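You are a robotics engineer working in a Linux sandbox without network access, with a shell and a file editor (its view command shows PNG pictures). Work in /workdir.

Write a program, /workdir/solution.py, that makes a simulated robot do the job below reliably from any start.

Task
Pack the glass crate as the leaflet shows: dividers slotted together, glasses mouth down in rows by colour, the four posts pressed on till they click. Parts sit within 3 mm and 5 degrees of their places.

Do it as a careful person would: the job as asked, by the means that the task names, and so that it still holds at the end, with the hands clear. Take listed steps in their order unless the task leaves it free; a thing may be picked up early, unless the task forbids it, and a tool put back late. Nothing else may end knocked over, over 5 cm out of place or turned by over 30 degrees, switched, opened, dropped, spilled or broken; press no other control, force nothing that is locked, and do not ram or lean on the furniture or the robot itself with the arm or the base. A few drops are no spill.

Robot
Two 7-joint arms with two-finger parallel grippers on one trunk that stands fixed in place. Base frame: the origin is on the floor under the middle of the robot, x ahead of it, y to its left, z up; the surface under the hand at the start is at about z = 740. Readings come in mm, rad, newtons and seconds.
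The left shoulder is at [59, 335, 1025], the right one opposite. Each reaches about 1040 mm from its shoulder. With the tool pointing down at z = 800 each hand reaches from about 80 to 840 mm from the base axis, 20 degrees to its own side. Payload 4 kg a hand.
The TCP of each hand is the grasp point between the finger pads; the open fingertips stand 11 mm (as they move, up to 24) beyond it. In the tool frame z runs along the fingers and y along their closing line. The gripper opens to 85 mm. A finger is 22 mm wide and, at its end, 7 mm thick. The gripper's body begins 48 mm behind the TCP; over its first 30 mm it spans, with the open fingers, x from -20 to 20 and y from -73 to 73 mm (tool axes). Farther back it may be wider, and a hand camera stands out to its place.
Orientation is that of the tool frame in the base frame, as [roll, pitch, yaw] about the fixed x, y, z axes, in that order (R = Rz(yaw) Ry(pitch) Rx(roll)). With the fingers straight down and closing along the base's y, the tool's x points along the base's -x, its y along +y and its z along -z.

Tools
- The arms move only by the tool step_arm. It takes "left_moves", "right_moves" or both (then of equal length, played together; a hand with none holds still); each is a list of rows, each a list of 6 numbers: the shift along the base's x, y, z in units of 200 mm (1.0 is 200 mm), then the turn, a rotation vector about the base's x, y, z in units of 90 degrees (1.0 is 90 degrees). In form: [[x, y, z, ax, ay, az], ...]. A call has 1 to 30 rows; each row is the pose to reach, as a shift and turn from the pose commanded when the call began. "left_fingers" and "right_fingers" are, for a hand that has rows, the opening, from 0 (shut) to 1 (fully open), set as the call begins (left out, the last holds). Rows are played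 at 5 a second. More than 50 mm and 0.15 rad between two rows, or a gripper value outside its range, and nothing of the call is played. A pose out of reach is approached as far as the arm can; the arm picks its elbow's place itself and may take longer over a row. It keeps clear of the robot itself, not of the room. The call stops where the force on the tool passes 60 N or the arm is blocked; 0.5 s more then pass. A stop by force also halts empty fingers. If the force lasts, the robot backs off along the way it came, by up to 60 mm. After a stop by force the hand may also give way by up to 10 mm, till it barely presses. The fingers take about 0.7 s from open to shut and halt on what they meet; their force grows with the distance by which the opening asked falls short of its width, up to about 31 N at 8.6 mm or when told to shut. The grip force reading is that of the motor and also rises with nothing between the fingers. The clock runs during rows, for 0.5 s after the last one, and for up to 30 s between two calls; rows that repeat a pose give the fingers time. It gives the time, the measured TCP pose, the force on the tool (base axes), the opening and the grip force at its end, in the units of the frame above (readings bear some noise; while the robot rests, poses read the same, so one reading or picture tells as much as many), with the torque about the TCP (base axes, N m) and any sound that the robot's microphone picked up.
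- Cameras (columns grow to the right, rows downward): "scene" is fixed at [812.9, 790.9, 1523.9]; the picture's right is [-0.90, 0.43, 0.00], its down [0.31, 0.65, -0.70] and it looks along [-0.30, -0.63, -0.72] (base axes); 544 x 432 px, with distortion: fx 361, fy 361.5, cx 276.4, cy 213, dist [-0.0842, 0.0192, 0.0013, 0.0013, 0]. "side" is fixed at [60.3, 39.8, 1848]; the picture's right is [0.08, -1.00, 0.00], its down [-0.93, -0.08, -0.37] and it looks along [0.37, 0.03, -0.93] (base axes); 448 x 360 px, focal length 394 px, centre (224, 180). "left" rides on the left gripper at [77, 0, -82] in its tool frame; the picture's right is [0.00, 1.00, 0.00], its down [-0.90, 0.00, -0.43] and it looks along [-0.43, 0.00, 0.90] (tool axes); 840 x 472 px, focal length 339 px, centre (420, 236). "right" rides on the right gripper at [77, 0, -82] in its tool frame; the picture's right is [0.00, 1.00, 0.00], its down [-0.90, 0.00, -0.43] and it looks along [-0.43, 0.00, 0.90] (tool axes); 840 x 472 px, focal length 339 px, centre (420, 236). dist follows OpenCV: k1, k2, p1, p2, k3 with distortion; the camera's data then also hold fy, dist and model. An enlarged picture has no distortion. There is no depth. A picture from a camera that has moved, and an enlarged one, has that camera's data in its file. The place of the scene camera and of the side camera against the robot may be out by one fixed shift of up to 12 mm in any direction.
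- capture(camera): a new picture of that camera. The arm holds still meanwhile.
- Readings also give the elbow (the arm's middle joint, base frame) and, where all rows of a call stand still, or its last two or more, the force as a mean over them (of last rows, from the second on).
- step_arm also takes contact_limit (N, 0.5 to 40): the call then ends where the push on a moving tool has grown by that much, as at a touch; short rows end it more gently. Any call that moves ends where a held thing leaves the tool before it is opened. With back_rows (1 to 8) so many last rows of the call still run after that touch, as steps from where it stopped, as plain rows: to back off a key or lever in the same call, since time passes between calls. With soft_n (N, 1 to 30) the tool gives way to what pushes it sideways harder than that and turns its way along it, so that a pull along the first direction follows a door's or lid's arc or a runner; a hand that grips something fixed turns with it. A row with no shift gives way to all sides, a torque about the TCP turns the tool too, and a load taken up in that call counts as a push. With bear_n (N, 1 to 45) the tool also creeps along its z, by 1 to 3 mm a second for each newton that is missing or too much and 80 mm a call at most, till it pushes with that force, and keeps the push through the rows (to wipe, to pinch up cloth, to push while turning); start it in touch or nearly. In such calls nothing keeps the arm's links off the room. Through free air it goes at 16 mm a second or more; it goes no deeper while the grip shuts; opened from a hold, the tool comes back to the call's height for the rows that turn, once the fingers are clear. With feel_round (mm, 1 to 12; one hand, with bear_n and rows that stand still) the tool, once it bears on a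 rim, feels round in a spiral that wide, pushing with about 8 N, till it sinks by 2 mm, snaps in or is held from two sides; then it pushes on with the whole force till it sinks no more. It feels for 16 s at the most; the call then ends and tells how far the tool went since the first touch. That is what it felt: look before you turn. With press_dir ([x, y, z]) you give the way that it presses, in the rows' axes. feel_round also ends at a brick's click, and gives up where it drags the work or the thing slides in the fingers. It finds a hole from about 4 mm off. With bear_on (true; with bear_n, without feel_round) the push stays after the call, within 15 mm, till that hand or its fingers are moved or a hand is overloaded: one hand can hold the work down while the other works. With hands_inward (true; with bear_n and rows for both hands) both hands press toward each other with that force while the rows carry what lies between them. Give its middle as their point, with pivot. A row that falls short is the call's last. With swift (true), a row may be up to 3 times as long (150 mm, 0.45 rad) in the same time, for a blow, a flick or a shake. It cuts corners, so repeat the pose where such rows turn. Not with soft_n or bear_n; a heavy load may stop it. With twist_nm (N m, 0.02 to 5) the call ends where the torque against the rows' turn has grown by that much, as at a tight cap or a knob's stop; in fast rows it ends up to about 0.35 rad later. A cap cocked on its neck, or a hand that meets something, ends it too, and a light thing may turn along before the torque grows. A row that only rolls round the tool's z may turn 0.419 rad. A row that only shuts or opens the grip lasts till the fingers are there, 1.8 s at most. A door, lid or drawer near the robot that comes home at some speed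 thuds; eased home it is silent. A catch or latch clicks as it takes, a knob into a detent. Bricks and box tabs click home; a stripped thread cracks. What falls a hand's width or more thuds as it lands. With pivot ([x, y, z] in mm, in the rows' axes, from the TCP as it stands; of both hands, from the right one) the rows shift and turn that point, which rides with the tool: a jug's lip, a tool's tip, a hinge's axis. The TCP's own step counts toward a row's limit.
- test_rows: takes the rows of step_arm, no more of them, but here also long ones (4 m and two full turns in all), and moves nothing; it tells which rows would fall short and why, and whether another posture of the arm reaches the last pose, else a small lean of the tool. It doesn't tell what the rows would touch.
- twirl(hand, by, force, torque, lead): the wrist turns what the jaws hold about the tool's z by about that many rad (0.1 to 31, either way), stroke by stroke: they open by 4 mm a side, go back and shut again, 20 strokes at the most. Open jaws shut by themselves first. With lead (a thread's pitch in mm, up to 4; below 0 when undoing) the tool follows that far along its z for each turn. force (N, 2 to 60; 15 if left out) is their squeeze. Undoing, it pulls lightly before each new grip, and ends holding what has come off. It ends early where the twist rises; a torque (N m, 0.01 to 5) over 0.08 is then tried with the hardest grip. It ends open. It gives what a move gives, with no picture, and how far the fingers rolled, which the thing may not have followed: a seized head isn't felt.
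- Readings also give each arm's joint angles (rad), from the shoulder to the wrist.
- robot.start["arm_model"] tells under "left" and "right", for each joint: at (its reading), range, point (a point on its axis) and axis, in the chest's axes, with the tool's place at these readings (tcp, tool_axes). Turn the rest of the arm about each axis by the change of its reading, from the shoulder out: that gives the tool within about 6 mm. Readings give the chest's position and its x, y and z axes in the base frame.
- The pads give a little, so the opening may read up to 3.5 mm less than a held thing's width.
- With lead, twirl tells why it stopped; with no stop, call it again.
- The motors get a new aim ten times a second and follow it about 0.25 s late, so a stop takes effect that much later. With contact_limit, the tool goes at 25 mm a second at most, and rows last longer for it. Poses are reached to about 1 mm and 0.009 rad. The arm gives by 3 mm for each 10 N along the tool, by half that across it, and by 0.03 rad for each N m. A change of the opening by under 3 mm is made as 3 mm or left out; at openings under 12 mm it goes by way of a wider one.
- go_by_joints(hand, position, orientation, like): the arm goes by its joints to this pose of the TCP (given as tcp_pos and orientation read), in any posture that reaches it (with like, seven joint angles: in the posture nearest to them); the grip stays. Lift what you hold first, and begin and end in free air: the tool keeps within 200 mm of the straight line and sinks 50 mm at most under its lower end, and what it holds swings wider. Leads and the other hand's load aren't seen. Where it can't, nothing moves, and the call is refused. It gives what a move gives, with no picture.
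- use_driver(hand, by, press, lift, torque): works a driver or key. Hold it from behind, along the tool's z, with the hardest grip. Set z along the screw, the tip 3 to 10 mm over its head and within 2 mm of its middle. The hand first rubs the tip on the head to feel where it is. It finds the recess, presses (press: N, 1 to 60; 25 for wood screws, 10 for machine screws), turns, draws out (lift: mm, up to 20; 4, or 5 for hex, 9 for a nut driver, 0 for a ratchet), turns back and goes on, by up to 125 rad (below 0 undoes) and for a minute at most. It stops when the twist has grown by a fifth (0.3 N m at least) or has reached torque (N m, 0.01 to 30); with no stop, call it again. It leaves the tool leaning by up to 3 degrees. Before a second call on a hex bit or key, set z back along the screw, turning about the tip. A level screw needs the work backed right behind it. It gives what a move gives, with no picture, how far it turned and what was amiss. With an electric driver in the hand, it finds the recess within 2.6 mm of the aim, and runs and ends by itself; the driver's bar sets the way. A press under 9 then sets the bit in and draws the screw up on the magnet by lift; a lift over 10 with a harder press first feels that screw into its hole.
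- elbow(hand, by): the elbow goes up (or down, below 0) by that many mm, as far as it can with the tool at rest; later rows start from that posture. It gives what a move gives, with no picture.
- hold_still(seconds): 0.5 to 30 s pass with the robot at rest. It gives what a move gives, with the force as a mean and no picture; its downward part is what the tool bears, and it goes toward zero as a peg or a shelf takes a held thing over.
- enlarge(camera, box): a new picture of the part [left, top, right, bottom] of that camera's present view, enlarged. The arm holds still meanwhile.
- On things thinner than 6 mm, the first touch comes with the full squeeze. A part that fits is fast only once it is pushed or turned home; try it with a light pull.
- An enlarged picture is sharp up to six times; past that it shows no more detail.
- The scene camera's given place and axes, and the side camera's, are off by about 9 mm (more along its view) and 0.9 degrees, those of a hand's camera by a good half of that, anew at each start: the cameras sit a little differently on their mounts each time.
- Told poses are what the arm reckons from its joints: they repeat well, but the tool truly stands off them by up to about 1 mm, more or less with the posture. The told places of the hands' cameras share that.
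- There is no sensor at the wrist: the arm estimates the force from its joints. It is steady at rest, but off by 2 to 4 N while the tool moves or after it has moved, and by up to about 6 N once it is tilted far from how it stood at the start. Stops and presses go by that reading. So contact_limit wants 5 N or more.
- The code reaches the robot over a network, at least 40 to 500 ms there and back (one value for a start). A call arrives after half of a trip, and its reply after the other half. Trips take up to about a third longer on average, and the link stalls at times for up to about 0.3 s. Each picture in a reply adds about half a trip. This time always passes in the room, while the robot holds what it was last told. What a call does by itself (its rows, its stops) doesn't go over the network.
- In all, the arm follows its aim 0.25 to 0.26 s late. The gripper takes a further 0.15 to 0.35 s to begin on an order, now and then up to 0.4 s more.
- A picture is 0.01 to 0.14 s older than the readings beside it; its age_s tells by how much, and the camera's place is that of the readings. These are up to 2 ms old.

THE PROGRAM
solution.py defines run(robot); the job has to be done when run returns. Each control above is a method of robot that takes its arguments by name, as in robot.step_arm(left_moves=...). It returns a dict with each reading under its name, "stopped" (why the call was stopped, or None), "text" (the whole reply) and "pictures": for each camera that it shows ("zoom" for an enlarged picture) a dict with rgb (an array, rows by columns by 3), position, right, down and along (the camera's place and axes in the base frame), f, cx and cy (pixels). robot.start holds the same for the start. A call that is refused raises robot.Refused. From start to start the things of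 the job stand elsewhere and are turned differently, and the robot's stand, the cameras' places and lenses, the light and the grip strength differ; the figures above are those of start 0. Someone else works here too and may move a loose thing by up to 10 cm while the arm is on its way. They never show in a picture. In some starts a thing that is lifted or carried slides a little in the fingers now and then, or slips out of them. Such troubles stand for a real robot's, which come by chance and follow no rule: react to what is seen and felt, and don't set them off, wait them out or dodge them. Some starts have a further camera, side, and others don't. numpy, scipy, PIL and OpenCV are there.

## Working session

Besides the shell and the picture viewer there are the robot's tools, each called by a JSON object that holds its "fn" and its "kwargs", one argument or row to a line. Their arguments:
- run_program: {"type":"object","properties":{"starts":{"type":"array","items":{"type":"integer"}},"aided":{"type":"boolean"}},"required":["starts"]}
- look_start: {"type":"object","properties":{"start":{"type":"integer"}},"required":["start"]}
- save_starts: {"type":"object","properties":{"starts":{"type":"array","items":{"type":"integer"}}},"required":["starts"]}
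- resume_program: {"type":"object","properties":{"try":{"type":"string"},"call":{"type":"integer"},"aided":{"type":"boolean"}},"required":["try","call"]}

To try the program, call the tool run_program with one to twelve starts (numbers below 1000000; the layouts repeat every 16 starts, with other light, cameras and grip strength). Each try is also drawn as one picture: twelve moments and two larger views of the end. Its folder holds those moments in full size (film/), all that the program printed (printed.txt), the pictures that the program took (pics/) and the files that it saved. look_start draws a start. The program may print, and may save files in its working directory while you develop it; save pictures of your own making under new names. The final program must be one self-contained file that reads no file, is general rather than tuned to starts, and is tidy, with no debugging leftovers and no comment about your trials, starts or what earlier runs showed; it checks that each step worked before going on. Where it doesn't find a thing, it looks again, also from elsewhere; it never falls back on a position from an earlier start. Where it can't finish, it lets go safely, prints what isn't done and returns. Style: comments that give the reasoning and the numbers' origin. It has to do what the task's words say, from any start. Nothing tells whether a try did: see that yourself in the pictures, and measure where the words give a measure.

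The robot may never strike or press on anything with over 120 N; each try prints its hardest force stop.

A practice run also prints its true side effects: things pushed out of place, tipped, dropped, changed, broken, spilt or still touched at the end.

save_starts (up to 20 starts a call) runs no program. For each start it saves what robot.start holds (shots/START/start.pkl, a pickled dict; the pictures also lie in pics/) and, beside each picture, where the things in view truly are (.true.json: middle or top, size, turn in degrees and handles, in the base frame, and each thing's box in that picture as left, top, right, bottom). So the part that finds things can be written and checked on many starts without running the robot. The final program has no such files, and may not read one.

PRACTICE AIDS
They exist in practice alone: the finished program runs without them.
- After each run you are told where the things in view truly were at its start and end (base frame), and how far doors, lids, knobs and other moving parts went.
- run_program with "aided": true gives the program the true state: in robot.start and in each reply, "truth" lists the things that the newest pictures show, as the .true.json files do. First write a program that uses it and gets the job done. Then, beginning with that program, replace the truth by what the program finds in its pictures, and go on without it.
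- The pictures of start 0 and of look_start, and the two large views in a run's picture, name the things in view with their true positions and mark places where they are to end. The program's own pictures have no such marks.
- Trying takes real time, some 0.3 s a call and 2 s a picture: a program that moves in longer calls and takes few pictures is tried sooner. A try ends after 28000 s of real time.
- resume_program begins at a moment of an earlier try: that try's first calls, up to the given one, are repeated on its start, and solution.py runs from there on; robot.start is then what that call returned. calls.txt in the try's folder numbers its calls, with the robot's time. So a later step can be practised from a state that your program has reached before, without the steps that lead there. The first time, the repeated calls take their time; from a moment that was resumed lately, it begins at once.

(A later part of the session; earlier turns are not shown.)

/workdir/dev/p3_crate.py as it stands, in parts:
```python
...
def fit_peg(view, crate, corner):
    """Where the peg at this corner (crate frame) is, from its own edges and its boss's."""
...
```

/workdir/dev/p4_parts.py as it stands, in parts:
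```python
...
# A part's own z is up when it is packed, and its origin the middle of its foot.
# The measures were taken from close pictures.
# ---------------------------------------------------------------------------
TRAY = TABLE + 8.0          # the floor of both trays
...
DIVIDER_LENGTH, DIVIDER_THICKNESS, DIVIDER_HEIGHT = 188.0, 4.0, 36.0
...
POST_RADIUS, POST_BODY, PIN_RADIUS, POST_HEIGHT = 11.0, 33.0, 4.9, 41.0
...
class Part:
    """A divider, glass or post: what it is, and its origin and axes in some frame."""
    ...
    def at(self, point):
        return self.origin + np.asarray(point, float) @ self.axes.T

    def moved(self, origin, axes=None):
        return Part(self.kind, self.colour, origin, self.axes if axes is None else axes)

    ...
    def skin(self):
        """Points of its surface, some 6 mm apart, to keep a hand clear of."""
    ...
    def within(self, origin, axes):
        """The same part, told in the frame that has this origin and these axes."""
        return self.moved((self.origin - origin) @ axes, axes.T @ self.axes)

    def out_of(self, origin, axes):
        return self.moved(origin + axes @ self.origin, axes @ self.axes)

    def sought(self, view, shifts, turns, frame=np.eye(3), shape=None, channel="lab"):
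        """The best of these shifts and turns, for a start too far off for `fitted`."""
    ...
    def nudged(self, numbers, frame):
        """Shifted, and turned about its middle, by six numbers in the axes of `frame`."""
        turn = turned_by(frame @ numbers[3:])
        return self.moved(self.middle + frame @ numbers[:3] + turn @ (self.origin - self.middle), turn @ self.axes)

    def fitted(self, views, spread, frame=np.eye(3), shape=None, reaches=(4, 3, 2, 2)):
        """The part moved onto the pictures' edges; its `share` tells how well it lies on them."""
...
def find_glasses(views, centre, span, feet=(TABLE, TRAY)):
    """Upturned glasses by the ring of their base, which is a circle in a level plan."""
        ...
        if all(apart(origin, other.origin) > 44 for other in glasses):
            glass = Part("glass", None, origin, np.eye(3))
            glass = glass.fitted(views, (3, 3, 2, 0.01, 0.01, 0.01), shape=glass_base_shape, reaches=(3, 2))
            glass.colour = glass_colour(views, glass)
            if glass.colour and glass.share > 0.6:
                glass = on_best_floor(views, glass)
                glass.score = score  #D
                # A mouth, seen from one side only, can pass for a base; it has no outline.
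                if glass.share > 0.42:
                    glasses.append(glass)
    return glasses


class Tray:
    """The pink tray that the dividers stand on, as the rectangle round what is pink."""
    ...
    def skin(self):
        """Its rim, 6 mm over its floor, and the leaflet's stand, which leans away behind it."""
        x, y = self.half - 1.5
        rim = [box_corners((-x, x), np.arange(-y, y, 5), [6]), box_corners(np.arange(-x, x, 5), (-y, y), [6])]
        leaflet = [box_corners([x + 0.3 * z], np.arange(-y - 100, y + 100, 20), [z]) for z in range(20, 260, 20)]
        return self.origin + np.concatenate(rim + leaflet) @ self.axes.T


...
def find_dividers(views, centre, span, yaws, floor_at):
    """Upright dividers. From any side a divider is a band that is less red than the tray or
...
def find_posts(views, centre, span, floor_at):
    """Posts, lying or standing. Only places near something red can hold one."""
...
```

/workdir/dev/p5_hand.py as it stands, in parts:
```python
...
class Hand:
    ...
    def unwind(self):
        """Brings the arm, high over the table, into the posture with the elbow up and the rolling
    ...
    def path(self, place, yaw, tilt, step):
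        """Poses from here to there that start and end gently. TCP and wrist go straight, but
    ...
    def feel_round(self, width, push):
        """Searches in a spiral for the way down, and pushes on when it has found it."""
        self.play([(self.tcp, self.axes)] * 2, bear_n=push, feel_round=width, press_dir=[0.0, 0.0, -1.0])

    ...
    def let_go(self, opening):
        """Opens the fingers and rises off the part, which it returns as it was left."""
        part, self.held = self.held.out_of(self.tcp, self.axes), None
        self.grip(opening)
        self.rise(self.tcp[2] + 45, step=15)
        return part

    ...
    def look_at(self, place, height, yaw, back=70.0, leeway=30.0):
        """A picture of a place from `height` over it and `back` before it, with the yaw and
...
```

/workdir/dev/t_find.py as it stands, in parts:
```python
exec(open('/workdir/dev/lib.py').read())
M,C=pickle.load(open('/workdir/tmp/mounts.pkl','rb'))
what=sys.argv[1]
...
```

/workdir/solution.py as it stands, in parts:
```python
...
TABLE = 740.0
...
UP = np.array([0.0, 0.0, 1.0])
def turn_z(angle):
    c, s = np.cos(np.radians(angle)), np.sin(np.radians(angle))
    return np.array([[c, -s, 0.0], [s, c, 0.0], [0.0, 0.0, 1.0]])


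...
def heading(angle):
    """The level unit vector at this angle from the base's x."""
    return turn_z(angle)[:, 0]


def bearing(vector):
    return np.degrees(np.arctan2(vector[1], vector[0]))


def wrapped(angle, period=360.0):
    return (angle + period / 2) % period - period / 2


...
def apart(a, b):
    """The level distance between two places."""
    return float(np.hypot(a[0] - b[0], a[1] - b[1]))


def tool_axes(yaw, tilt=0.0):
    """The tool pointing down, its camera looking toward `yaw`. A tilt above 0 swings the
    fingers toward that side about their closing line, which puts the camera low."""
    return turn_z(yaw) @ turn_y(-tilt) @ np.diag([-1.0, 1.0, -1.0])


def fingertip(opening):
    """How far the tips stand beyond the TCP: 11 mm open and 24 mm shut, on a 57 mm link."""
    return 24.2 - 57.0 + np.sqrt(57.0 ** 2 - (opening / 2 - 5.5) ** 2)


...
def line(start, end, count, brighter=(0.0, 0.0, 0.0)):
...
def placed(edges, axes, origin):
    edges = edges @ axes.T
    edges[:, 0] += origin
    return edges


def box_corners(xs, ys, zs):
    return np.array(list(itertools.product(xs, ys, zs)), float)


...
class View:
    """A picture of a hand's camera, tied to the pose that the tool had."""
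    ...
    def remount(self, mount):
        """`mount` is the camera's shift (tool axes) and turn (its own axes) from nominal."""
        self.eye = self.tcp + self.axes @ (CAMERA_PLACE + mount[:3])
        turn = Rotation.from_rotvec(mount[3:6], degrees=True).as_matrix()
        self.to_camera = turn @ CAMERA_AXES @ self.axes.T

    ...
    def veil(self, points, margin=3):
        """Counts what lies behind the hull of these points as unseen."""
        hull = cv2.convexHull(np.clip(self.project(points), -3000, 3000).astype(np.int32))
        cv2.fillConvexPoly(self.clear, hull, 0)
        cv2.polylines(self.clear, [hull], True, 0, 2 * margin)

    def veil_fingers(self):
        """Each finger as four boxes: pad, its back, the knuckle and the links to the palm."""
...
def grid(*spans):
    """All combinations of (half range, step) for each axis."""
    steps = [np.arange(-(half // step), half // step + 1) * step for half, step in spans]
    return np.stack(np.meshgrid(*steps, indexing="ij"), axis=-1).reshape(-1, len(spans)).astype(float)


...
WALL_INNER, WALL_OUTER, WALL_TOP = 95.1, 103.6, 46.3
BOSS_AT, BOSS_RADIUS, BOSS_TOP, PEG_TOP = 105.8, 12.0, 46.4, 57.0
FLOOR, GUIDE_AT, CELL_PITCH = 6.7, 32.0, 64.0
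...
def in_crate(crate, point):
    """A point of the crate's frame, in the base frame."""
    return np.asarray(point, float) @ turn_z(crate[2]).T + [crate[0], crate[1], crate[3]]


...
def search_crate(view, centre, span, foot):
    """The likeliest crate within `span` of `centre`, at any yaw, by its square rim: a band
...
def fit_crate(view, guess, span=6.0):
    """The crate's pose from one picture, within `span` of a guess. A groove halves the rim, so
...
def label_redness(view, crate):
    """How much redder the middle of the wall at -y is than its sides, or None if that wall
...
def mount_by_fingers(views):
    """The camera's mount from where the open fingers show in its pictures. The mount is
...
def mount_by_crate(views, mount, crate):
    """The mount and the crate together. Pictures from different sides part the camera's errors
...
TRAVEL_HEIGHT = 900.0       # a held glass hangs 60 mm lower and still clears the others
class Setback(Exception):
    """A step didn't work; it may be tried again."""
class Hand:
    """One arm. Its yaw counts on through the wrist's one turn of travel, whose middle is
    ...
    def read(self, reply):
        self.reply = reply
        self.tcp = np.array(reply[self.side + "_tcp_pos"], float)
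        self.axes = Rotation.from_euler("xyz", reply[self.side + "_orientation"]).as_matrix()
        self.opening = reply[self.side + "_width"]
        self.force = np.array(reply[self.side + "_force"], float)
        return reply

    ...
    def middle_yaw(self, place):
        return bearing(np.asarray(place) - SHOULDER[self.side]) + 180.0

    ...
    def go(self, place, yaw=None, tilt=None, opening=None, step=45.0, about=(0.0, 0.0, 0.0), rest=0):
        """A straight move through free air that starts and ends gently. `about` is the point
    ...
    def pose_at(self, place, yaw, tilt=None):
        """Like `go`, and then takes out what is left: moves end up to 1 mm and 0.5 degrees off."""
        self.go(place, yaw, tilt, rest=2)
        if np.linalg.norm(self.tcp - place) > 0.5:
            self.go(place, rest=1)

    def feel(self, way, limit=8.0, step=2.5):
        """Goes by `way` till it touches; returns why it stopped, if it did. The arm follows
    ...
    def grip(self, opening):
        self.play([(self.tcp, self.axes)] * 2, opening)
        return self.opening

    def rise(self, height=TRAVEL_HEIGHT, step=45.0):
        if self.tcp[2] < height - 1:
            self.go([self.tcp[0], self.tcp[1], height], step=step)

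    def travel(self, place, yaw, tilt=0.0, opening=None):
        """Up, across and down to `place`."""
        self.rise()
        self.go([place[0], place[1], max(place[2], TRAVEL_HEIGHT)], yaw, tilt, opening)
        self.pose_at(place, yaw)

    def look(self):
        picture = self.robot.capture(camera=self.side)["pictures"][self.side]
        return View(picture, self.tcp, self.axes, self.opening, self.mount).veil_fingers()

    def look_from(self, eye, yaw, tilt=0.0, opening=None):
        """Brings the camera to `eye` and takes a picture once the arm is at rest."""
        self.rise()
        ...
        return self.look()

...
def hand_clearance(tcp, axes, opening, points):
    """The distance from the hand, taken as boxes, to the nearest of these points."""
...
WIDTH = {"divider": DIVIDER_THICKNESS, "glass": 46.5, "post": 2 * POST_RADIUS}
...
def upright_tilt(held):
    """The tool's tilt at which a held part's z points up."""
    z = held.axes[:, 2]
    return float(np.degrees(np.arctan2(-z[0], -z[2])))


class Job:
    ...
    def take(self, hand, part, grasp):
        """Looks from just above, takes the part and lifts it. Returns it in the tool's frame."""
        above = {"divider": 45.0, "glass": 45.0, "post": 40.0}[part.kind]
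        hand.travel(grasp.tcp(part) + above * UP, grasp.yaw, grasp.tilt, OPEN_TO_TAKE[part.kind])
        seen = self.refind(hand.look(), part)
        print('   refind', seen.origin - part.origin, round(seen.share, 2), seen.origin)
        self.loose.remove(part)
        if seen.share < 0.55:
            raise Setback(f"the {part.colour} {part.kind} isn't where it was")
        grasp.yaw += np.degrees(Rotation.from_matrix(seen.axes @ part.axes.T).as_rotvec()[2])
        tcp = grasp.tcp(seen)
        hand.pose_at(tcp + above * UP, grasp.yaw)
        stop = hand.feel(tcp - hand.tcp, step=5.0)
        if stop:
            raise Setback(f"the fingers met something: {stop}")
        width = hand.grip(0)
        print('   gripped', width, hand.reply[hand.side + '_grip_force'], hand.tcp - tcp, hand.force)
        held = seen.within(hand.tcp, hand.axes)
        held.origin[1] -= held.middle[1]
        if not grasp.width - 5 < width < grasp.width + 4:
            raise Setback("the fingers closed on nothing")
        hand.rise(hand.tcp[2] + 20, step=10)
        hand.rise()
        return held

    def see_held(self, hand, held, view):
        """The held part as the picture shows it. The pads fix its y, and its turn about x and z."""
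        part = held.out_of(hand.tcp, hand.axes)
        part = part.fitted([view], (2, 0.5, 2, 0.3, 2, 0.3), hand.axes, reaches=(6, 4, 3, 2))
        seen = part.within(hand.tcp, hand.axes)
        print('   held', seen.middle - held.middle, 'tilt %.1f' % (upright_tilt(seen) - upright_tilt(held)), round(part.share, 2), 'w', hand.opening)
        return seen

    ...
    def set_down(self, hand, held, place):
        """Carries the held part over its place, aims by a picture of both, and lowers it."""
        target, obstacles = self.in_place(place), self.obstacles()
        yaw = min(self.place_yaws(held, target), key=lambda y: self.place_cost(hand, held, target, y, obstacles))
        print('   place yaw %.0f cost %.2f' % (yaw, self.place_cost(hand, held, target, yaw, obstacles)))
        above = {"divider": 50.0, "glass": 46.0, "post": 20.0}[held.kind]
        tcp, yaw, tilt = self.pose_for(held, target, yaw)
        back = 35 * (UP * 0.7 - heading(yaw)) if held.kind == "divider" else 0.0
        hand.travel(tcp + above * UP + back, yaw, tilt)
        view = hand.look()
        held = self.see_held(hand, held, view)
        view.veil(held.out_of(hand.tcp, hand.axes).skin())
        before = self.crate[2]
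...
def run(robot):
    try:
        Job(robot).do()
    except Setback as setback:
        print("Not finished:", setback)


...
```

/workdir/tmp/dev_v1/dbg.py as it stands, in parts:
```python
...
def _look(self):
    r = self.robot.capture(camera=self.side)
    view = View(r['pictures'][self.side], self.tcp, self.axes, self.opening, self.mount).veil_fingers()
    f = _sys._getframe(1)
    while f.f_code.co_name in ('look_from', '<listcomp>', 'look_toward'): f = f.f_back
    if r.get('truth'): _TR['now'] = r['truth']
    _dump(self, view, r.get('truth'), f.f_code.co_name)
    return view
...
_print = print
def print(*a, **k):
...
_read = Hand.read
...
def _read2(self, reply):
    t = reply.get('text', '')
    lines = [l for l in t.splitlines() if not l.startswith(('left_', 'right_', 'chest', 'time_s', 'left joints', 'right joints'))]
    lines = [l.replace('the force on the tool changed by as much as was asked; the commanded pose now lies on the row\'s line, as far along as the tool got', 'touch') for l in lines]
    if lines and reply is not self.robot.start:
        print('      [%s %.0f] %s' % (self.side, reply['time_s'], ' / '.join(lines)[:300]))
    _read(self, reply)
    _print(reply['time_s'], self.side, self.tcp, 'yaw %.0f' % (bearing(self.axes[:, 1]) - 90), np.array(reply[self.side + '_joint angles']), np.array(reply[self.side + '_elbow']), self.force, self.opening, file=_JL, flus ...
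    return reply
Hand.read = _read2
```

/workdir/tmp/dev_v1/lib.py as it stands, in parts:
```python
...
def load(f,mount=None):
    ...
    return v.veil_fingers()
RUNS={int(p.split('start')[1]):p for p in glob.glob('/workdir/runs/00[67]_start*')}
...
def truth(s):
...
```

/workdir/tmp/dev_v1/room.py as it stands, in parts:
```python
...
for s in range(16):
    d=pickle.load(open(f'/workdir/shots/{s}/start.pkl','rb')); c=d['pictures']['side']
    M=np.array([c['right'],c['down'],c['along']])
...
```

```bash
cd /workdir && sed -i 's/if glass.share > 0.42:/if glass.share > 0.36:/' dev/p4_parts.py && cat > dev/p6_job.py <<'E'
# ---------------------------------------------------------------------------
# Grasps, and seeing parts from close by
# ---------------------------------------------------------------------------
OPEN_TO_LEAVE = {"divider": 12.0, "glass": 7.0, "post": 8.0}        # more than the part's width


class Grasp:
    """Where on a part the middle of the fingertips goes, how the tool stands, how wide the part
    is there, and how much wider the fingers come in."""

    def __init__(self, part, point, yaw, tilt, width, play):
        self.part, self.point, self.yaw, self.tilt = part, point, yaw, tilt
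        self.width, self.play = width, play
        self.axes = tool_axes(yaw, tilt)
        self.tcp = part.at(point) - fingertip(width) * self.axes[:, 2]
        self.held = part.within(self.tcp, self.axes)

    def on(self, part):
        """The same grasp on the part as it has been seen anew."""
        turn = Rotation.from_matrix(part.axes @ self.part.axes.T).as_rotvec(degrees=True)[2]
        return Grasp(part, self.point, self.yaw + turn, self.tilt, self.width, self.play)


def packing_grasps(part):
    """The grasps from which a part can go straight into the crate."""
    width, yaws = WIDTH[part.kind], range(0, 360, 15)
    if part.kind == "divider":
        # 14 mm off its middle, so that the camera is right over one end.
        return [Grasp(part, (-14 * way, 0, DIVIDER_HEIGHT - 15), bearing(way * part.axes[:, 0]), 0.0, width, 20)
                for way in (1, -1)]
    if part.kind == "glass":
        # The fingertips stay 6 mm over the dividers.
        return [Grasp(part, 42 * UP, yaw, tilt, width, play)
                for yaw in yaws for tilt in (0, -10, -20, -30) for play in (18, 10)]
    if part.lean < 45:
        return [Grasp(part, 14 * UP, yaw, tilt, width, 10) for yaw in yaws for tilt in (0, -15, -30, -45)]
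    # A lying post stands up when the tool swings by 90 degrees. At over 40 the camera
    # would come too near the table. The part's x points down.
    return [Grasp(part, (1, 0, along), bearing(-part.axes[:, 2]), tilt, width, 10)
            for along in (13, 17) for tilt in (40, 35)]


def shifting_grasps(post):
    """Grasps that only serve to lay a post elsewhere: by its sides, or by its ends where
    something lies close beside it."""
    pin = bearing(post.axes[:, 2])
    sides = [Grasp(post, (depth, 0, along), pin + way, tilt, WIDTH["post"], 10) for way in (0, 180)
             for along in (8, 16, 24) for tilt, depth in ((0, 4), (0, 2.5), (-20, 2), (-40, 1), (-55, 0), (20, 2))]
    ends = [Grasp(post, (depth, 0, POST_HEIGHT / 2), pin + way, tilt, POST_HEIGHT, 10) for way in (90, 270)
            for tilt, depth in ((0, 6), (0, 3.5), (-20, 4), (-40, 2), (20, 4))]
    return sides + ends


def upright_tilt(held):
    """The tool's tilt at which a held part's z points up."""
    z = held.axes[:, 2]
    return float(np.degrees(np.arctan2(-z[0], -z[2])))


def pose_for(held, origin, yaw, tilt=None):
    """The hand's (TCP, yaw, tilt) that puts a held part's origin there, upright if no tilt is given."""
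    tilt = upright_tilt(held) if tilt is None else tilt
    return origin - tool_axes(yaw, tilt) @ held.origin, yaw, tilt


def seen_closely(view, part):
    """A part that rests within some mm of where it is thought to be, as this picture shows it."""
    if part.kind == "divider":
        part = part.sought(view, grid((10, 1.0), (6, 0.6), (0, 1)), [(0, 0, a) for a in np.arange(-4, 4.1, 0.5)], part.axes)
        return part.fitted([view], (2, 1, 0.5, 0.01, 0.01, 1), part.axes, reaches=(3, 2, 2))
    if part.kind == "glass":
        starts = (part.moved(np.r_[part.origin[:2], foot]).sought(view, grid((9, 1.0), (9, 1.0), (0, 1)), [(0, 0, 0)])
                  for foot in (TABLE, TRAY))
        return max((start.fitted([view], (2, 2, 0.3, 0.01, 0.01, 0.01), reaches=(3, 2, 2)) for start in starts),
                   key=lambda fit: fit.share)
    turns = np.arange(-16, 17, 4) if part.lean > 45 else [0]
    part = part.sought(view, grid((7, 1.0), (7, 1.0), (0, 1)), [(0, 0, a) for a in turns], channel="hue")
    return part.fitted([view], (2, 2, 0.5, 0.01, 0.01, 4 if part.lean > 45 else 0.01))


def seen_in_hand(view, held, slides):
    """The held part as the picture shows it. The pads fix its y, and its turn about x and z.
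    It may have slid along any of these directions (tool frame), so each is tried in steps;
    nothing but a clearly better fit is taken for a slide."""
    def fit(shift, turn=0.0):
        start = held.nudged(np.r_[shift, 0, turn, 0], np.eye(3)).out_of(view.tcp, view.axes)
        seen = start.fitted([view], (1.5, 0.5, 1.5, 0.3, 1.5, 0.3), view.axes, reaches=(5, 3, 2, 2))
        return seen.share - 0.012 * np.linalg.norm(shift) - 0.01 * abs(turn), seen

    fits = [fit(np.zeros(3))] + [fit(far * way * [1, 0, 1]) for way in slides for far in (2.5, 5, 7.5, 10)]
    if max(merit for merit, _ in fits) < 0.5:
        fits += [fit(shift, turn) for shift in grid((6, 3), (0, 1), (6, 3)) for turn in (-12, -6, 0, 6, 12)]
    seen = max(fits, key=lambda f: f[0])[1]
    held = seen.within(view.tcp, view.axes)
    held.share = seen.share
    return held


def seen_in_place(view, part):
    """A part that has just been packed, as the picture shows it."""
    if part.kind == "divider":          # the guides fix all but its height and pitch
        starts = [part.nudged(np.array([0, 0, up, 0, 0, 0.0]), part.axes) for up in (0, 4, 8)]
        spread = (1, 0.3, 3, 0.3, 2, 0.2)
    else:
        starts = [part.moved(part.origin + shift) for shift in grid((2, 2), (2, 2), (0, 1))]
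        spread = (2, 2, 0.5, 0.5, 0.5, 0.01)
    return max((start.fitted([view], spread, part.axes, reaches=(4, 3, 2)) for start in starts), key=lambda fit: fit.share)


# ---------------------------------------------------------------------------
# The job
# ---------------------------------------------------------------------------
def leaflet():
    """Each part at its place in the crate's frame, in the leaflet's order: the white dividers
    (slots up) square to the labelled wall, the black ones across them, green glasses in the
    row farthest from the label, then orange, then blue, and a post on each corner."""
    guides, cells = (-GUIDE_AT, GUIDE_AT), (-CELL_PITCH, 0.0, CELL_PITCH)
    return ([Part("divider", "white", (x, 0, FLOOR), turn_z(90)) for x in guides]
            + [Part("divider", "black", (0, y, FLOOR), np.eye(3)) for y in guides]
            + [Part("glass", colour, (x, y, FLOOR), np.eye(3))
               for colour, y in zip(("green", "orange", "blue"), cells[::-1]) for x in cells]
            + [Part("post", "red", corner, np.eye(3)) for corner in box_corners(*[(-BOSS_AT, BOSS_AT)] * 2, [BOSS_TOP])])


PARKED = {"left": (460.0, 420.0, 950.0), "right": (480.0, -350.0, 950.0)}
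# Each hand's half of the table as (middle, half width), and the camera's (place, yaw, tilt)
# for pictures that show all of it from at least two sides.
AREA = {"left": ((450.0, 350.0), 330.0), "right": ((570.0, -230.0), 380.0)}
SURVEYS = {
    "left": [((500, 130, 1080), 110, -5), ((580, 340, 1080), 180, 5), ((500, 560, 1080), 250, -5)],
    "right": [((520, -20, 1100), 255, -5), ((740, -250, 1120), 180, -20), ((560, -280, 1100), 180, 0),
              ((520, -420, 1100), 105, -5)]}
# Over its place a part is first held high enough to clear all that is in the crate, then just
# over what it has to enter.
LOOK_HEIGHT = {"divider": 74.0, "glass": 72.0, "post": 32.0}
ENTRY_HEIGHT = {"divider": 45.0, "glass": 45.0, "post": 16.0}
LEAST_SHARE = {"divider": 0.6, "glass": 0.45, "post": 0.5}      # of its edges, for a part to count as seen
TRIES = 5


class Job:
    def __init__(self, robot):
        self.robot = robot
        self.left, self.right = Hand(robot, "left"), Hand(robot, "right")
        self.crate = self.tray = None
        self.holders = np.zeros((0, 3))
        self.places = leaflet()
        self.packed = []        # of the places
        self.loose = []         # parts still to pack, as last seen
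        self.failed = []        # (TCP, yaw, tilt) that didn't work
        self.taken = None       # the last grasp

    def other(self, hand):
        return self.left if hand is self.right else self.right

    def make_way(self, hand):
        """Gets this hand's arm into a good posture and the other one out of its way."""
        self.park(self.other(hand))
        if hand.wound_up and not hand.held:
            print('unwinding', hand.side, hand.joints)  #D
            hand.unwind()

    def park(self, hand):
        hand.rise()
        if apart(hand.tcp, PARKED[hand.side]) > 150:
            hand.go(PARKED[hand.side], 180, 0)

    # ----- the crate -----
    def in_place(self, part, crate=None):
        crate = self.crate if crate is None else crate
        return part.out_of(in_crate(crate, (0, 0, 0)), turn_z(crate[2]))

    def prepare(self):
        """Sets both hand cameras right, and finds the crate and its label."""
        views = []
        for hand in (self.left, self.right):
            view = View(self.robot.start["pictures"][hand.side], hand.tcp, hand.axes, hand.opening, hand.mount)
            hand.unwind()
            again = hand.look()
            hand.mount, share = mount_by_fingers([view, again])
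            print(hand.side, 'mount', hand.mount, round(share, 2), hand.joints)  #D
            view.remount(hand.mount)
            views.append(view.veil_fingers())
        self.crate = self.find_crate(self.right, (500.0, 20.0), 260.0, views)
        redness = {}
        for hand, sides in ((self.right, ((90, 200), (180, 70), (225, 70))), (self.left, ((270, 200), (0, 200), (135, 70)))):
            self.make_way(hand)
            views = [hand.look_at(in_crate(self.crate, (0, 0, 0)), 230, self.crate[2] + side, back) for side, back in sides]
            hand.mount, self.crate, share = mount_by_crate(views, hand.mount, self.crate)
            print(hand.side, 'mount', hand.mount, self.crate, round(share, 2))  #D
            if share < 0.6:
                raise Setback("the crate's edges don't fit its pictures")
            for view in views:
                view.remount(hand.mount)
                self.read_label(view, redness)
        # A label measures 35 and more, a bare wall 1.
        for turn in sorted((0, 90, 180, 270), key=lambda turn: turn in redness):
            if max(redness.values(), default=0) < 12:
                hand = self.left if turn == 180 else self.right
                self.make_way(hand)
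                self.read_label(hand.look_at(in_crate(self.crate, (0, 0, 0)), 190, self.crate[2] + turn + 90, 190), redness)
        print('labels', redness)  #D
        if max(redness.values(), default=0) < 12:
            raise Setback("the crate's label wasn't found")
        self.crate[2] += max(redness, key=redness.get)

    def read_label(self, view, redness):
        for turn in (0, 90, 180, 270):
            seen = label_redness(view, self.crate + [0, 0, turn, 0])
            if seen is not None:
                redness[turn] = max(seen, redness.get(turn, 0))

    def find_crate(self, hand, centre, span, views=()):
        """Searches these pictures, and then new ones from several sides."""
        def more_views():
            for yaw in (180, 120, 240):
                self.make_way(hand)
                yield self.without_held(hand, hand.look_at((*centre, TABLE), 330, yaw, 110))

        for view in itertools.chain(views, more_views()):
            crate, share = fit_crate(view, search_crate(view, centre, span, TABLE))
            print('find_crate', crate, round(share, 2))  #D
            if share > 0.65:
                return crate
        raise Setback("the crate wasn't found")

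    def without_held(self, hand, view):
        if hand.held:
            view.veil(hand.held.out_of(hand.tcp, hand.axes).skin())
        return view

    def crate_in(self, hand, view):
        """The crate as this picture shows it. If it has been moved it is found anew; it is
        taken to have turned by less than 45 degrees, which keeps its label's side."""
        crate, share = fit_crate(view, self.crate)
        print('   crate', crate - self.crate, round(share, 2))  #D
        if share < 0.62:
            crate = self.find_crate(hand, self.crate[:2], 140.0)
            self.crate = np.r_[crate[:2], self.crate[2] + wrapped(crate[2] - self.crate[2], 90), self.crate[3]]
            raise Setback("the crate wasn't where it had been")
        self.crate = np.r_[crate[:3], self.crate[3]]
        return crate

    # ----- finding parts -----
    def survey(self, hand, kind):
        """Finds all loose parts of a kind on this hand's half of the table."""
        self.make_way(hand)
        views = [hand.look_from(*pose) for pose in SURVEYS[hand.side]]
        for view in views:
            view.veil(in_crate(self.crate, box_corners((-116, 116), (-116, 116), (0, 50))))
            for place in self.packed:
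                view.veil(self.in_place(place).skin())
        if hand is self.left:
            self.tray = Tray(views, *AREA["left"])
        if kind == "glass":
            found = find_glasses(views, *AREA[hand.side])
        elif kind == "post":
            found = find_posts(views, *AREA[hand.side], self.tray.floor_at)
        else:
            yaws = bearing(self.tray.axes[:, 1]) + np.arange(-4.0, 4.1)
            found = find_dividers(views, self.tray.origin, 190, yaws, self.tray.floor_at)
            if not len(self.holders) and found:         # two clips, 8 mm high, keep each one upright
                self.holders = np.concatenate([d.at(box_corners((-76, -66, 66, 76), (-5, 5), [8])) for d in found])
        print('found', kind, *['%s %s %.2f/%.2f%s' % (p.colour, p.middle.round(), p.score, p.share, ' lying %.0f' % bearing(p.axes[:, 2]) if p.lean > 45 else '') for p in found], sep=' | ')  #D
        self.loose = [part for part in self.loose if part.kind != kind] + found

    def candidates(self, hand, place):
        for again in range(3):
            parts = [part for part in self.loose if part.name == place.name]
            if parts:
                return parts
            if again < 2:
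                self.survey(hand, place.kind)
        raise Setback(f"no {place.name} was found")

    # ----- choosing how -----
    def obstacles(self, but=None):
        rim = [placed(line((-106, y, z), (106, y, z), 36), turn_z(a), 0.0)[:, 0] for a in (0, 90, 180, 270)
               for y, z in ((WALL_INNER, WALL_TOP), (WALL_OUTER, WALL_TOP), (WALL_OUTER, 20))]
        pegs = box_corners((-BOSS_AT, BOSS_AT), (-BOSS_AT, BOSS_AT), [PEG_TOP])
        parts = [self.in_place(place) for place in self.packed] + [part for part in self.loose if part is not but]
        return np.concatenate([in_crate(self.crate, np.concatenate(rim + [pegs])), self.tray.skin(), self.holders]
                              + [part.skin() for part in parts])

    def pose_cost(self, hand, pose, openings, obstacles):
        """0 for a pose that is easy and has room all round; from about 3 on it is likely to fail."""
        tcp, yaw, tilt = pose
        strain = max(hand.strain(tcp, yaw, tilt), hand.strain(np.r_[tcp[:2], TRAVEL_HEIGHT], yaw, tilt))
        room = min(hand_clearance(tcp, tool_axes(yaw, tilt), opening, obstacles) for opening in openings)
        failures = sum(1 + 2 * (abs(wrapped(yaw - other_yaw)) < 25 and abs(tilt - other_tilt) < 12)
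                       for other, other_yaw, other_tilt in self.failed if np.linalg.norm(tcp - other) < 30)
        return (6 * strain ** 2 + max(0.0, 8 - room) ** 2 / 25 + 6 * max(0.0, 0.5 - room) + failures
                + abs(wrapped(yaw - hand.middle_yaw(tcp))) / 300)

    def cheapest_grasp(self, hand, grasps, extra=lambda grasp: 0.0):
        """The best of these grasps, all of one part, and its cost."""
        part = grasps[0].part
        near = self.obstacles(but=part)
        near = near[np.linalg.norm(near - part.middle, axis=1) < 380]
        costs = [self.pose_cost(hand, (g.tcp, g.yaw, g.tilt), (g.width, g.width + g.play), near) + extra(g)
                 + abs(g.tilt) / 40 * (part.lean < 45) + 2 / g.play + 4 * max(0.0, 0.55 - part.share) for g in grasps]
        return grasps[int(np.argmin(costs))], min(costs)

    def cheapest_yaw(self, hand, held, place):
        """The best yaw at which to pack a held part, and its cost."""
        target = self.in_place(place)
        near = self.obstacles(but=self.taken.part if hand.held else None)
        near = near[np.linalg.norm(near - target.origin, axis=1) < 380]
        step = 180.0 if held.kind == "divider" else 15.0
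        yaws = bearing(target.axes[:, 0]) + np.arange(0.0, 360.0, step)
        opening = WIDTH[held.kind] + OPEN_TO_LEAVE[held.kind]
        costs = [self.pose_cost(hand, pose_for(held, target.origin, yaw), [opening], near) for yaw in yaws]
        return yaws[int(np.argmin(costs))], min(costs)

    def choose(self, hand, place):
        """The grasp that is easiest both to take and to pack from, and whether it is one that
        only shifts a post to a better spot, which counts 1.5 for the detour."""
        packing = {}

        def packing_cost(grasp):
            if grasp.tilt not in packing.setdefault(grasp.part.lean > 45, {}):
                packing[grasp.part.lean > 45][grasp.tilt] = self.cheapest_yaw(hand, grasp.held, place)[1]
            return packing[grasp.part.lean > 45][grasp.tilt]

        options = []
        for part in self.candidates(hand, place):
            options.append((*self.cheapest_grasp(hand, packing_grasps(part), packing_cost), False))
            if part.kind == "post" and part.lean > 45:
                detour = 1.5 + min(packing[True].values())
                options.append((*self.cheapest_grasp(hand, shifting_grasps(part),
                                                     lambda g: detour + abs(g.tilt) / 80 + g.width / 60), True))
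        grasp, cost, shifting = min(options, key=lambda option: option[1])
        print('chose', grasp.part.name, grasp.part.middle.round(), 'yaw %.0f tilt %.0f w %.0f+%.0f cost %.2f' % (grasp.yaw, grasp.tilt, grasp.width, grasp.play, cost), 'SHIFT' * shifting, 't', hand.reply['time_s'])  #D
        return grasp, shifting

    # ----- taking and putting down -----
    def take(self, hand, grasp):
        """Looks at the part again from just above, since it may have been moved, and takes it."""
        part, above = grasp.part, 50.0 * UP
        self.failed.append((grasp.tcp, grasp.yaw, grasp.tilt))      # until it has worked
        hand.travel(grasp.tcp + above, grasp.yaw, grasp.tilt, grasp.width + grasp.play)
        seen = seen_closely(hand.look(), part)
        print('   refind', seen.origin - part.origin, round(seen.share, 2))  #D
        if seen.share < LEAST_SHARE[part.kind]:
            raise Setback(f"the {part.name} isn't where it was")
        grasp = grasp.on(seen)
        hand.pose_at(grasp.tcp + above, grasp.yaw, grasp.tilt)
        if hand.feel(grasp.tcp - hand.tcp, step=5.0):
            raise Setback(f"the fingers met something on their way to the {part.name}")
        hand.grip(0)
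        print('   gripped', hand.opening, hand.reply[hand.side + '_grip_force'], hand.tcp - grasp.tcp, hand.force)  #D
        if abs(hand.opening - grasp.width) > min(4.0, grasp.width / 2):
            hand.grip(grasp.width + grasp.play)
            raise Setback(f"the fingers didn't close on the {part.name}")
        self.failed.pop()
        self.loose.remove(part)
        self.taken = grasp
        hand.held = seen.within(hand.tcp, hand.axes)
        hand.held.origin[1] += grasp.held.origin[1] - hand.held.origin[1]       # the fingers centre it
        hand.rise(hand.tcp[2] + 20, step=10)
        hand.rise()

    def put_down(self, hand, pose):
        """Lowers the held part till it rests, outside the crate, and lets go."""
        tcp, yaw, tilt = pose
        hand.travel(tcp + 50 * UP, yaw, tilt)
        hand.pose_at(tcp + 50 * UP, yaw, tilt)
        hand.feel(-38 * UP, step=5.0) or hand.feel(-14 * UP, 6.0, 1.5)
        print('   laid', hand.tcp - tcp, hand.force)  #D
        part = hand.let_go(hand.opening + 10)
        part.share = 1.0
        self.loose.append(part)

    def shift_post(self, hand, grasp):
        """Lays a post on a free spot of the tray, turned so that it is easy to take from there."""
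        self.take(hand, grasp)
        obstacles, options = self.obstacles(), []
        for x, yaw in itertools.product((-60, -20, 20, 60), range(0, 360, 30)):
            axes = tool_axes(yaw, grasp.tilt)
            tcp = self.tray.origin + self.tray.axes @ (x, 0, POST_RADIUS) - axes @ hand.held.middle
            laid = hand.held.out_of(tcp, axes)
            crowding = max(0.0, 45 - np.linalg.norm(obstacles - laid.middle, axis=1).min()) / 4
            options.append((self.pose_cost(hand, (tcp, yaw, grasp.tilt), [grasp.width + 10], obstacles) + crowding
                            + self.cheapest_grasp(hand, packing_grasps(laid)[:1])[1], (tcp, yaw, grasp.tilt)))
        self.put_down(hand, min(options, key=lambda option: option[0])[1])

    # ----- packing -----
    def aim(self, hand, place, yaw):
        """Carries the held part over its place. From a picture of both it works out the hand's
        pose with the part in its place."""
        kind = place.kind
        tcp, yaw, tilt = pose_for(hand.held, self.in_place(place).origin, yaw)
        # A divider is drawn back so that the far wall shows, a post so that its peg does.
        aside = {"divider": -35.0, "glass": 0.0, "post": 14.0 if tilt > -25 else -22.0}[kind]
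        hand.travel(tcp + LOOK_HEIGHT[kind] * UP + aside * heading(yaw), yaw, tilt)
        view = hand.look()
        downs = [-hand.axes[2]] + [-self.taken.axes[2]] * (self.taken.part.lean > 45)
        held = seen_in_hand(view, hand.held, downs)
        print('   held', held.middle - hand.held.middle, 'tilt %.1f' % (upright_tilt(held) - upright_tilt(hand.held)), round(held.share, 2), 'w', hand.opening)  #D
        if held.share > 0.4:
            hand.held = held
        target = self.in_place(place, self.crate_in(hand, self.without_held(hand, view)))
        if kind == "divider":
            yaw += wrapped(bearing(target.axes[:, 0]) - bearing(tool_axes(yaw, tilt) @ hand.held.axes[:, 0]), 180)
        if kind == "post":
            peg, share = fit_peg(view, np.r_[self.crate[:3], target.origin[2] - BOSS_TOP], place.origin)
            print('   peg', peg - target.origin, round(share, 2))  #D
            target = target.moved(peg)
        return pose_for(hand.held, np.r_[target.origin[:2], self.in_place(place).origin[2]], yaw)

    def press_on(self, hand, seat):
        """Presses a held post down till it clicks, which takes about 15 N; from 28 N on it slides
        in the fingers. The peg's top is 10 mm over its seat."""
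        clicks = hand.clicks
        hand.feel((seat - hand.tcp[2] - 2) * UP, step=1.5)
        print('   touched', hand.tcp[2] - seat, hand.force)  #D
        if hand.tcp[2] - seat > 6 and hand.clicks == clicks:
            hand.feel_round(4, 20)
            print('   felt round', hand.tcp[2] - seat, hand.force, hand.reply['text'][-300:].replace('\n', ' / '))  #D
        for push in (20, 27):
            if hand.clicks == clicks:
                hand.feel(-14 * UP, push, 1.0)
                print('   pressed', hand.tcp[2] - seat, hand.force)  #D
        return hand.clicks > clicks

    def insert(self, hand, place):
        """Lowers the held part into its place and lets go. Caught on a wall or a divider it stops
        18 mm or more too high; a little less is a slide in the fingers."""
        for _ in range(3):
            yaw, cost = self.cheapest_yaw(hand, hand.held, place)
            print('   place yaw %.0f cost %.2f' % (yaw, cost))  #D
            try:
                tcp, yaw, tilt = self.aim(hand, place, yaw)
                hand.pose_at(tcp + LOOK_HEIGHT[place.kind] * UP, yaw, tilt)
                if not hand.feel((ENTRY_HEIGHT[place.kind] - LOOK_HEIGHT[place.kind]) * UP, step=5.0):
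                    hand.pose_at(tcp + ENTRY_HEIGHT[place.kind] * UP, yaw, tilt)
                    print('   aimed', hand.tcp - tcp)  #D
                    if place.kind == "post":
                        done = self.press_on(hand, tcp[2])
                    else:
                        hand.feel((tcp[2] - hand.tcp[2] - 2) * UP)
                        done = hand.tcp[2] - tcp[2] < 12
                    print('   lowered', hand.tcp - tcp, hand.force, done)  #D
                    if done:
                        return hand.let_go(hand.opening + OPEN_TO_LEAVE[place.kind])
                print(f"The {place.name} didn't go in.")
            except Dropped:
                raise
            except Setback as setback:
                print(f"Setback: {setback}.")
                if "arm" in str(setback):
                    self.failed.append(pose_for(hand.held, self.in_place(place).origin, yaw))
            hand.rise(hand.tcp[2] + 45, step=10)
        raise Setback(f"the {place.name} wouldn't go in")

    def check(self, hand, place):
        """Looks whether the part sits in its place. A divider's height shows only from the side."""
        hand.rise()
        if place.kind == "divider":
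            middle = in_crate(self.crate, -2.5 * place.origin * [1, 1, 0])
            hand.go(np.r_[middle[:2], TRAVEL_HEIGHT + 20], hand.yaw, 0, rest=2)
        view = hand.look()
        target = self.in_place(place, self.crate_in(hand, view))
        seen = seen_in_place(view, target)
        off = np.linalg.norm(seen.middle - target.middle)
        askew = np.degrees(np.arccos(np.clip(seen.axes[:, 2] @ target.axes[:, 2], -1, 1)))
        print('   check', (seen.middle - target.middle) @ target.axes, '%.1f deg' % askew, round(seen.share, 2))  #D
        return seen.share > 0.35 and off < 4 and askew < 4

    def pack(self, hand, place):
        self.make_way(hand)
        grasp, shifting = self.choose(hand, place)
        if shifting:
            self.shift_post(hand, grasp)
            grasp, _ = self.cheapest_grasp(hand, packing_grasps(self.loose[-1]))
        self.take(hand, grasp)
        self.insert(hand, place)
        if not self.check(hand, place):
            print('CHECK FAILED')  #D
        self.packed.append(place)

    def withdraw(self, hand):
        """Puts back what the hand still holds, and lifts it clear."""
        if hand.held:
            self.put_down(hand, (self.taken.tcp, self.taken.yaw, self.taken.tilt))
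        hand.rise(hand.tcp[2] + 30, step=10)
        hand.rise()

    def do(self):
        self.prepare()
        self.survey(self.left, "divider")
        for place in self.places:
            hand = self.right if place.kind == "glass" else self.left
            for tries in range(TRIES):
                try:
                    self.pack(hand, place)
                    break
                except Setback as setback:
                    print(f"Setback: {setback}.")
                    hand.look()  #D
                    self.withdraw(hand)
                    self.loose = [part for part in self.loose if part.kind != place.kind]
            else:
                raise Setback(f"the {place.name} couldn't be packed in {TRIES} tries")
        self.left.look_at(in_crate(self.crate, (0, 0, 0)), 260, 135)  #D


def run(robot):
    job = Job(robot)
    try:
        job.do()
    except Setback as setback:
        print("Not finished:", setback)
    for hand in (job.left, job.right):
        job.park(hand)
E
cat > dev/build.sh <<'E'
#!/bin/sh
# build.sh dev [extra]: with debug lines; build.sh: final
cd /workdir
if [ "$1" = dev ]; then shift; cat dev/p[1-9]_*.py dev/dbg.py "$@" > solution.py
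else cat dev/p[1-9]_*.py | grep -v '#D$' > solution.py; fi
python3 -m py_compile solution.py
E
python3 - <<'E'
p='/workdir/dev/dbg.py'
s=open(p).read()
s=s.replace("('look_from', '<listcomp>', 'look_toward')","('look_from', '<listcomp>', 'look_at', 'more_views')")
s=s.replace('''    _read(self, reply)
    _print(reply['time_s'], self.side, self.tcp, 'yaw %.0f' % (bearing(self.axes[:, 1]) - 90), np.array(reply[self.side + '_joint angles']), np.array(reply[self.side + '_elbow']), self.force, self.opening, file=_JL, flush=True)
    return reply''','''    try:
        return _read(self, reply)
    finally:
        _print(reply['time_s'], self.side, self.tcp, 'yaw %.0f' % self.yaw, np.array(reply[self.side + '_joint angles']), np.array(reply[self.side + '_elbow']), self.force, self.opening, file=_JL, flush=True)''')
s=s.replace("    if lines and reply is not","    lines = [l for l in lines if not l.endswith('touch')]\n    if lines and reply is not")
open(p,'w').write(s)
E
sh dev/build.sh dev && python3 -m pyflakes solution.py 2>&1 | head; grep -n "Tray(" solution.py
```

```text
python3.13: No module named pyflakes
1259:            self.tray = Tray(views, *AREA["left"])
```

```bash
cd /workdir && sed -i 's/apart(hand.tcp, PARKED\[hand.side\]) > 150/apart(hand.tcp, PARKED[hand.side]) > 60/; s/near = self.obstacles(but=self.taken.part if hand.held else None)/near = self.obstacles()/; s/hand.held.origin\[1\] += grasp.held.origin\[1\] - hand.held.origin\[1\]  /hand.held.origin[1] = grasp.held.origin[1]/' dev/p6_job.py && sh dev/build.sh dev && cat > /tmp/a.py <<'E'
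# offline smoke test of the planning code
import sys,pickle,glob,time
src=''.join(open(f).read() for f in sorted(glob.glob('/workdir/dev/p[1-9]_*.py')))
exec(open('/workdir/dev/lib.py').read()); exec(src)
M,C=pickle.load(open('/workdir/tmp/mounts.pkl','rb'))
class R:
    class Refused(Exception): pass
for s in sorted(RUNS):
    r=R(); r.start=pickle.load(open(f'/workdir/shots/{s}/start.pkl','rb'))
    j=Job(r); T=truth(s); c=[t for t in T if 'crate' in t['name']][0]
    j.crate=np.array([*c['centre'][:2],c['yaw'],740.]); V=views(s,'left',('survey',),M); j.tray=Tray(V,(500,350),330)
    j.loose=find_posts(V,(400,380),330,j.tray.floor_at); j.packed=j.places[:13]
    import io,contextlib; o=[]
    t0=time.time()
    for pl in j.places[13:]:
        b=io.StringIO()
        with contextlib.redirect_stdout(b): g,sh=j.choose(j.left,pl)
        o.append(' '.join(b.getvalue().split()[6:-2]).replace('yaw ','').replace('tilt ','').replace('cost ','').replace('w ','').replace('22+10 ','')); j.loose.remove(g.part); j.packed.append(pl)
    print(s,*o,'%.1fs'%(time.time()-t0),sep=' | ')
h=j.left; h.yaw=180.; h.tcp=np.array([300,500,900.]); h.axes=tool_axes(180); h.lean=np.zeros(3)
P=h.path(np.array([380,0,900.]),120,-50,45.); print(len(P),max(np.linalg.norm(a[0]-b[0]) for a,b in zip(P,P[1:])),max(Rotation.from_matrix(a[1]@b[1].T).magnitude() for a,b in zip(P,P[1:])),np.abs(P[-1][1]-tool_axes(120,-50)).max())
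h.read({**r.start,'left_orientation':Rotation.from_matrix(tool_axes(120,-50)).as_euler('xyz')}); print(h.yaw,h.lean,50*heading(210))
E
python3 /tmp/a.py
```

```text
0 | -71 40 0.69 | 81 40 1.00 | 187 20 41+10 3.39 SHIFT | 178 20 41+10 14.19 SHIFT | 0.3s
1 | -171 35 0.57 | 107 35 0.53 | 158 35 2.08 | 73 0 3.87 SHIFT | 0.3s
2 | -136 40 0.37 | -105 40 0.66 | -69 40 2.31 | 187 0 41+10 3.37 SHIFT | 0.4s
3 | -85 40 0.70 | -160 0 2.31 SHIFT | 136 0 41+10 3.30 SHIFT | -172 0 2.83 SHIFT | 0.4s
4 | 195 0 0.23 | 156 35 0.55 | 94 40 1.63 | 444 0 41+10 2.90 SHIFT | 0.5s
5 | 90 -15 1.38 | -98 20 2.79 SHIFT | 253 0 41+10 2.78 SHIFT | 179 20 6.46 SHIFT | 0.4s
6 | 300 -15 1.29 | -129 40 0.61 | 133 40 0.51 | 261 20 41+10 5.46 SHIFT | 0.4s
7 | 164 35 1.85 | -135 0 3.13 SHIFT | 130 20 2.72 SHIFT | -65 35 2.71 | 0.4s
8 | 106 40 0.49 | 69 40 0.79 | 33 40 1.38 | 160 0 3.35 SHIFT | 0.3s
9 | 165 0 0.36 | 162 40 0.63 | -156 0 2.25 SHIFT | 145 0 3.80 SHIFT | 0.4s
10 | 105 -15 1.32 | -98 0 2.44 SHIFT | -154 20 2.55 SHIFT | -96 20 4.80 SHIFT | 0.4s
11 | 240 0 0.40 | 106 40 0.92 | 145 35 0.59 | -102 0 4.02 SHIFT | 0.4s
13 | 177 35 0.44 | -68 40 0.83 | -145 0 2.70 SHIFT | 170 0 41+10 4.11 SHIFT | 0.3s
14 | 86 40 0.85 | -177 35 1.36 | 137 20 2.68 SHIFT | 188 20 41+10 3.91 SHIFT | 0.3s
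14 41.576554368521776 0.11701204249631957 3.138409417167006e-16
119.99999999999999 [-43.3 -25.    0. ] [-43.3 -25.    0. ]
```

```bash
cd /workdir && python3 - <<'E'
p='/workdir/dev/p6_job.py'
s=open(p).read()
s=s.replace('''    ends = [Grasp(post, (depth, 0, POST_HEIGHT / 2), pin + way, tilt, POST_HEIGHT, 10) for way in (90, 270)
            for tilt, depth in ((0, 6), (0, 3.5), (-20, 4), (-40, 2), (20, 4))]''','''    ends = [Grasp(post, (depth, aside, POST_HEIGHT / 2), pin + way, tilt, POST_HEIGHT, 10) for way in (90, 270)
            for aside in (0, -6, 6) for tilt, depth in ((0, 6), (0, 3.5), (-20, 4), (-35, 2), (20, 4), (30, 3))]''')
s=s.replace("((0, 4), (0, 2.5), (-20, 2), (-40, 1), (-55, 0), (20, 2))]","((0, 4), (0, 2.5), (-20, 2), (-40, 1), (-55, 0), (20, 2), (35, 1))]")
open(p,'w').write(s)
s=open('/tmp/a.py').read()
s=s.replace("j.loose.remove(g.part);","o[-1]+=' s%.1f r%.1f'%(j.left.strain(g.tcp,g.yaw,g.tilt),min(hand_clearance(g.tcp,g.axes,w,j.obstacles(g.part)) for w in (g.width,g.width+g.play))); j.loose.remove(g.part);").replace("print(s,*o,","print(s,*o[1:],")
open('/workdir/dev/t_plan.py','w').write(s[:s.index("h=j.left")])
E
python3 dev/t_plan.py; sh dev/build.sh dev
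```

```text
0 | 81 40 1.00 s0.0 r7.2 | 187 20 41+10 3.39 SHIFT s0.0 r13.7 | 178 20 41+10 3.60 SHIFT s0.0 r4.0 | 0.5s
1 | 107 35 0.53 s0.0 r8.5 | 158 35 2.08 s0.0 r1.7 | 73 0 3.87 SHIFT s0.2 r7.2 | 0.5s
2 | -105 40 0.66 s0.0 r8.9 | -69 40 2.31 s0.0 r2.5 | 187 20 41+10 2.97 SHIFT s0.0 r9.2 | 0.5s
3 | -160 0 2.31 SHIFT s0.0 r9.0 | 136 0 41+10 2.70 SHIFT s0.0 r7.8 | -172 0 2.83 SHIFT s0.0 r15.0 | 0.5s
4 | 156 35 0.55 s0.0 r14.1 | 94 40 1.63 s0.0 r5.7 | 444 0 41+10 2.89 SHIFT s0.0 r14.6 | 0.6s
5 | 253 0 41+10 2.75 SHIFT s0.0 r12.2 | -98 20 2.74 SHIFT s0.0 r15.0 | 179 20 6.46 SHIFT s0.0 r0.3 | 0.5s
6 | -129 40 0.61 s0.0 r8.6 | 133 40 0.51 s0.0 r15.0 | 261 20 41+10 3.97 SHIFT s0.0 r7.5 | 0.5s
7 | -135 0 3.13 SHIFT s0.0 r15.0 | 130 20 2.72 SHIFT s0.0 r6.6 | -65 35 2.71 s0.0 r0.8 | 0.5s
8 | 69 40 0.79 s0.0 r13.6 | 33 40 1.38 s0.3 r15.0 | 160 0 3.35 SHIFT s0.0 r15.0 | 0.5s
9 | 162 40 0.63 s0.0 r15.0 | -156 0 2.25 SHIFT s0.0 r15.0 | 235 20 41+10 3.66 SHIFT s0.0 r6.4 | 0.5s
10 | -98 0 2.44 SHIFT s0.0 r12.2 | -154 20 2.55 SHIFT s0.0 r15.0 | -96 20 4.80 SHIFT s0.0 r1.4 | 0.5s
11 | 106 40 0.92 s0.0 r6.1 | 145 35 0.59 s0.0 r6.6 | -102 0 4.02 SHIFT s0.0 r2.4 | 0.5s
13 | -68 40 0.83 s0.1 r7.6 | -145 0 2.70 SHIFT s0.0 r15.0 | 170 0 41+10 3.26 SHIFT s0.0 r9.3 | 0.4s
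14 | -177 35 1.36 s0.0 r3.5 | 137 20 2.68 SHIFT s0.0 r10.3 | 188 20 41+10 3.91 SHIFT s0.0 r12.7 | 0.5s
```

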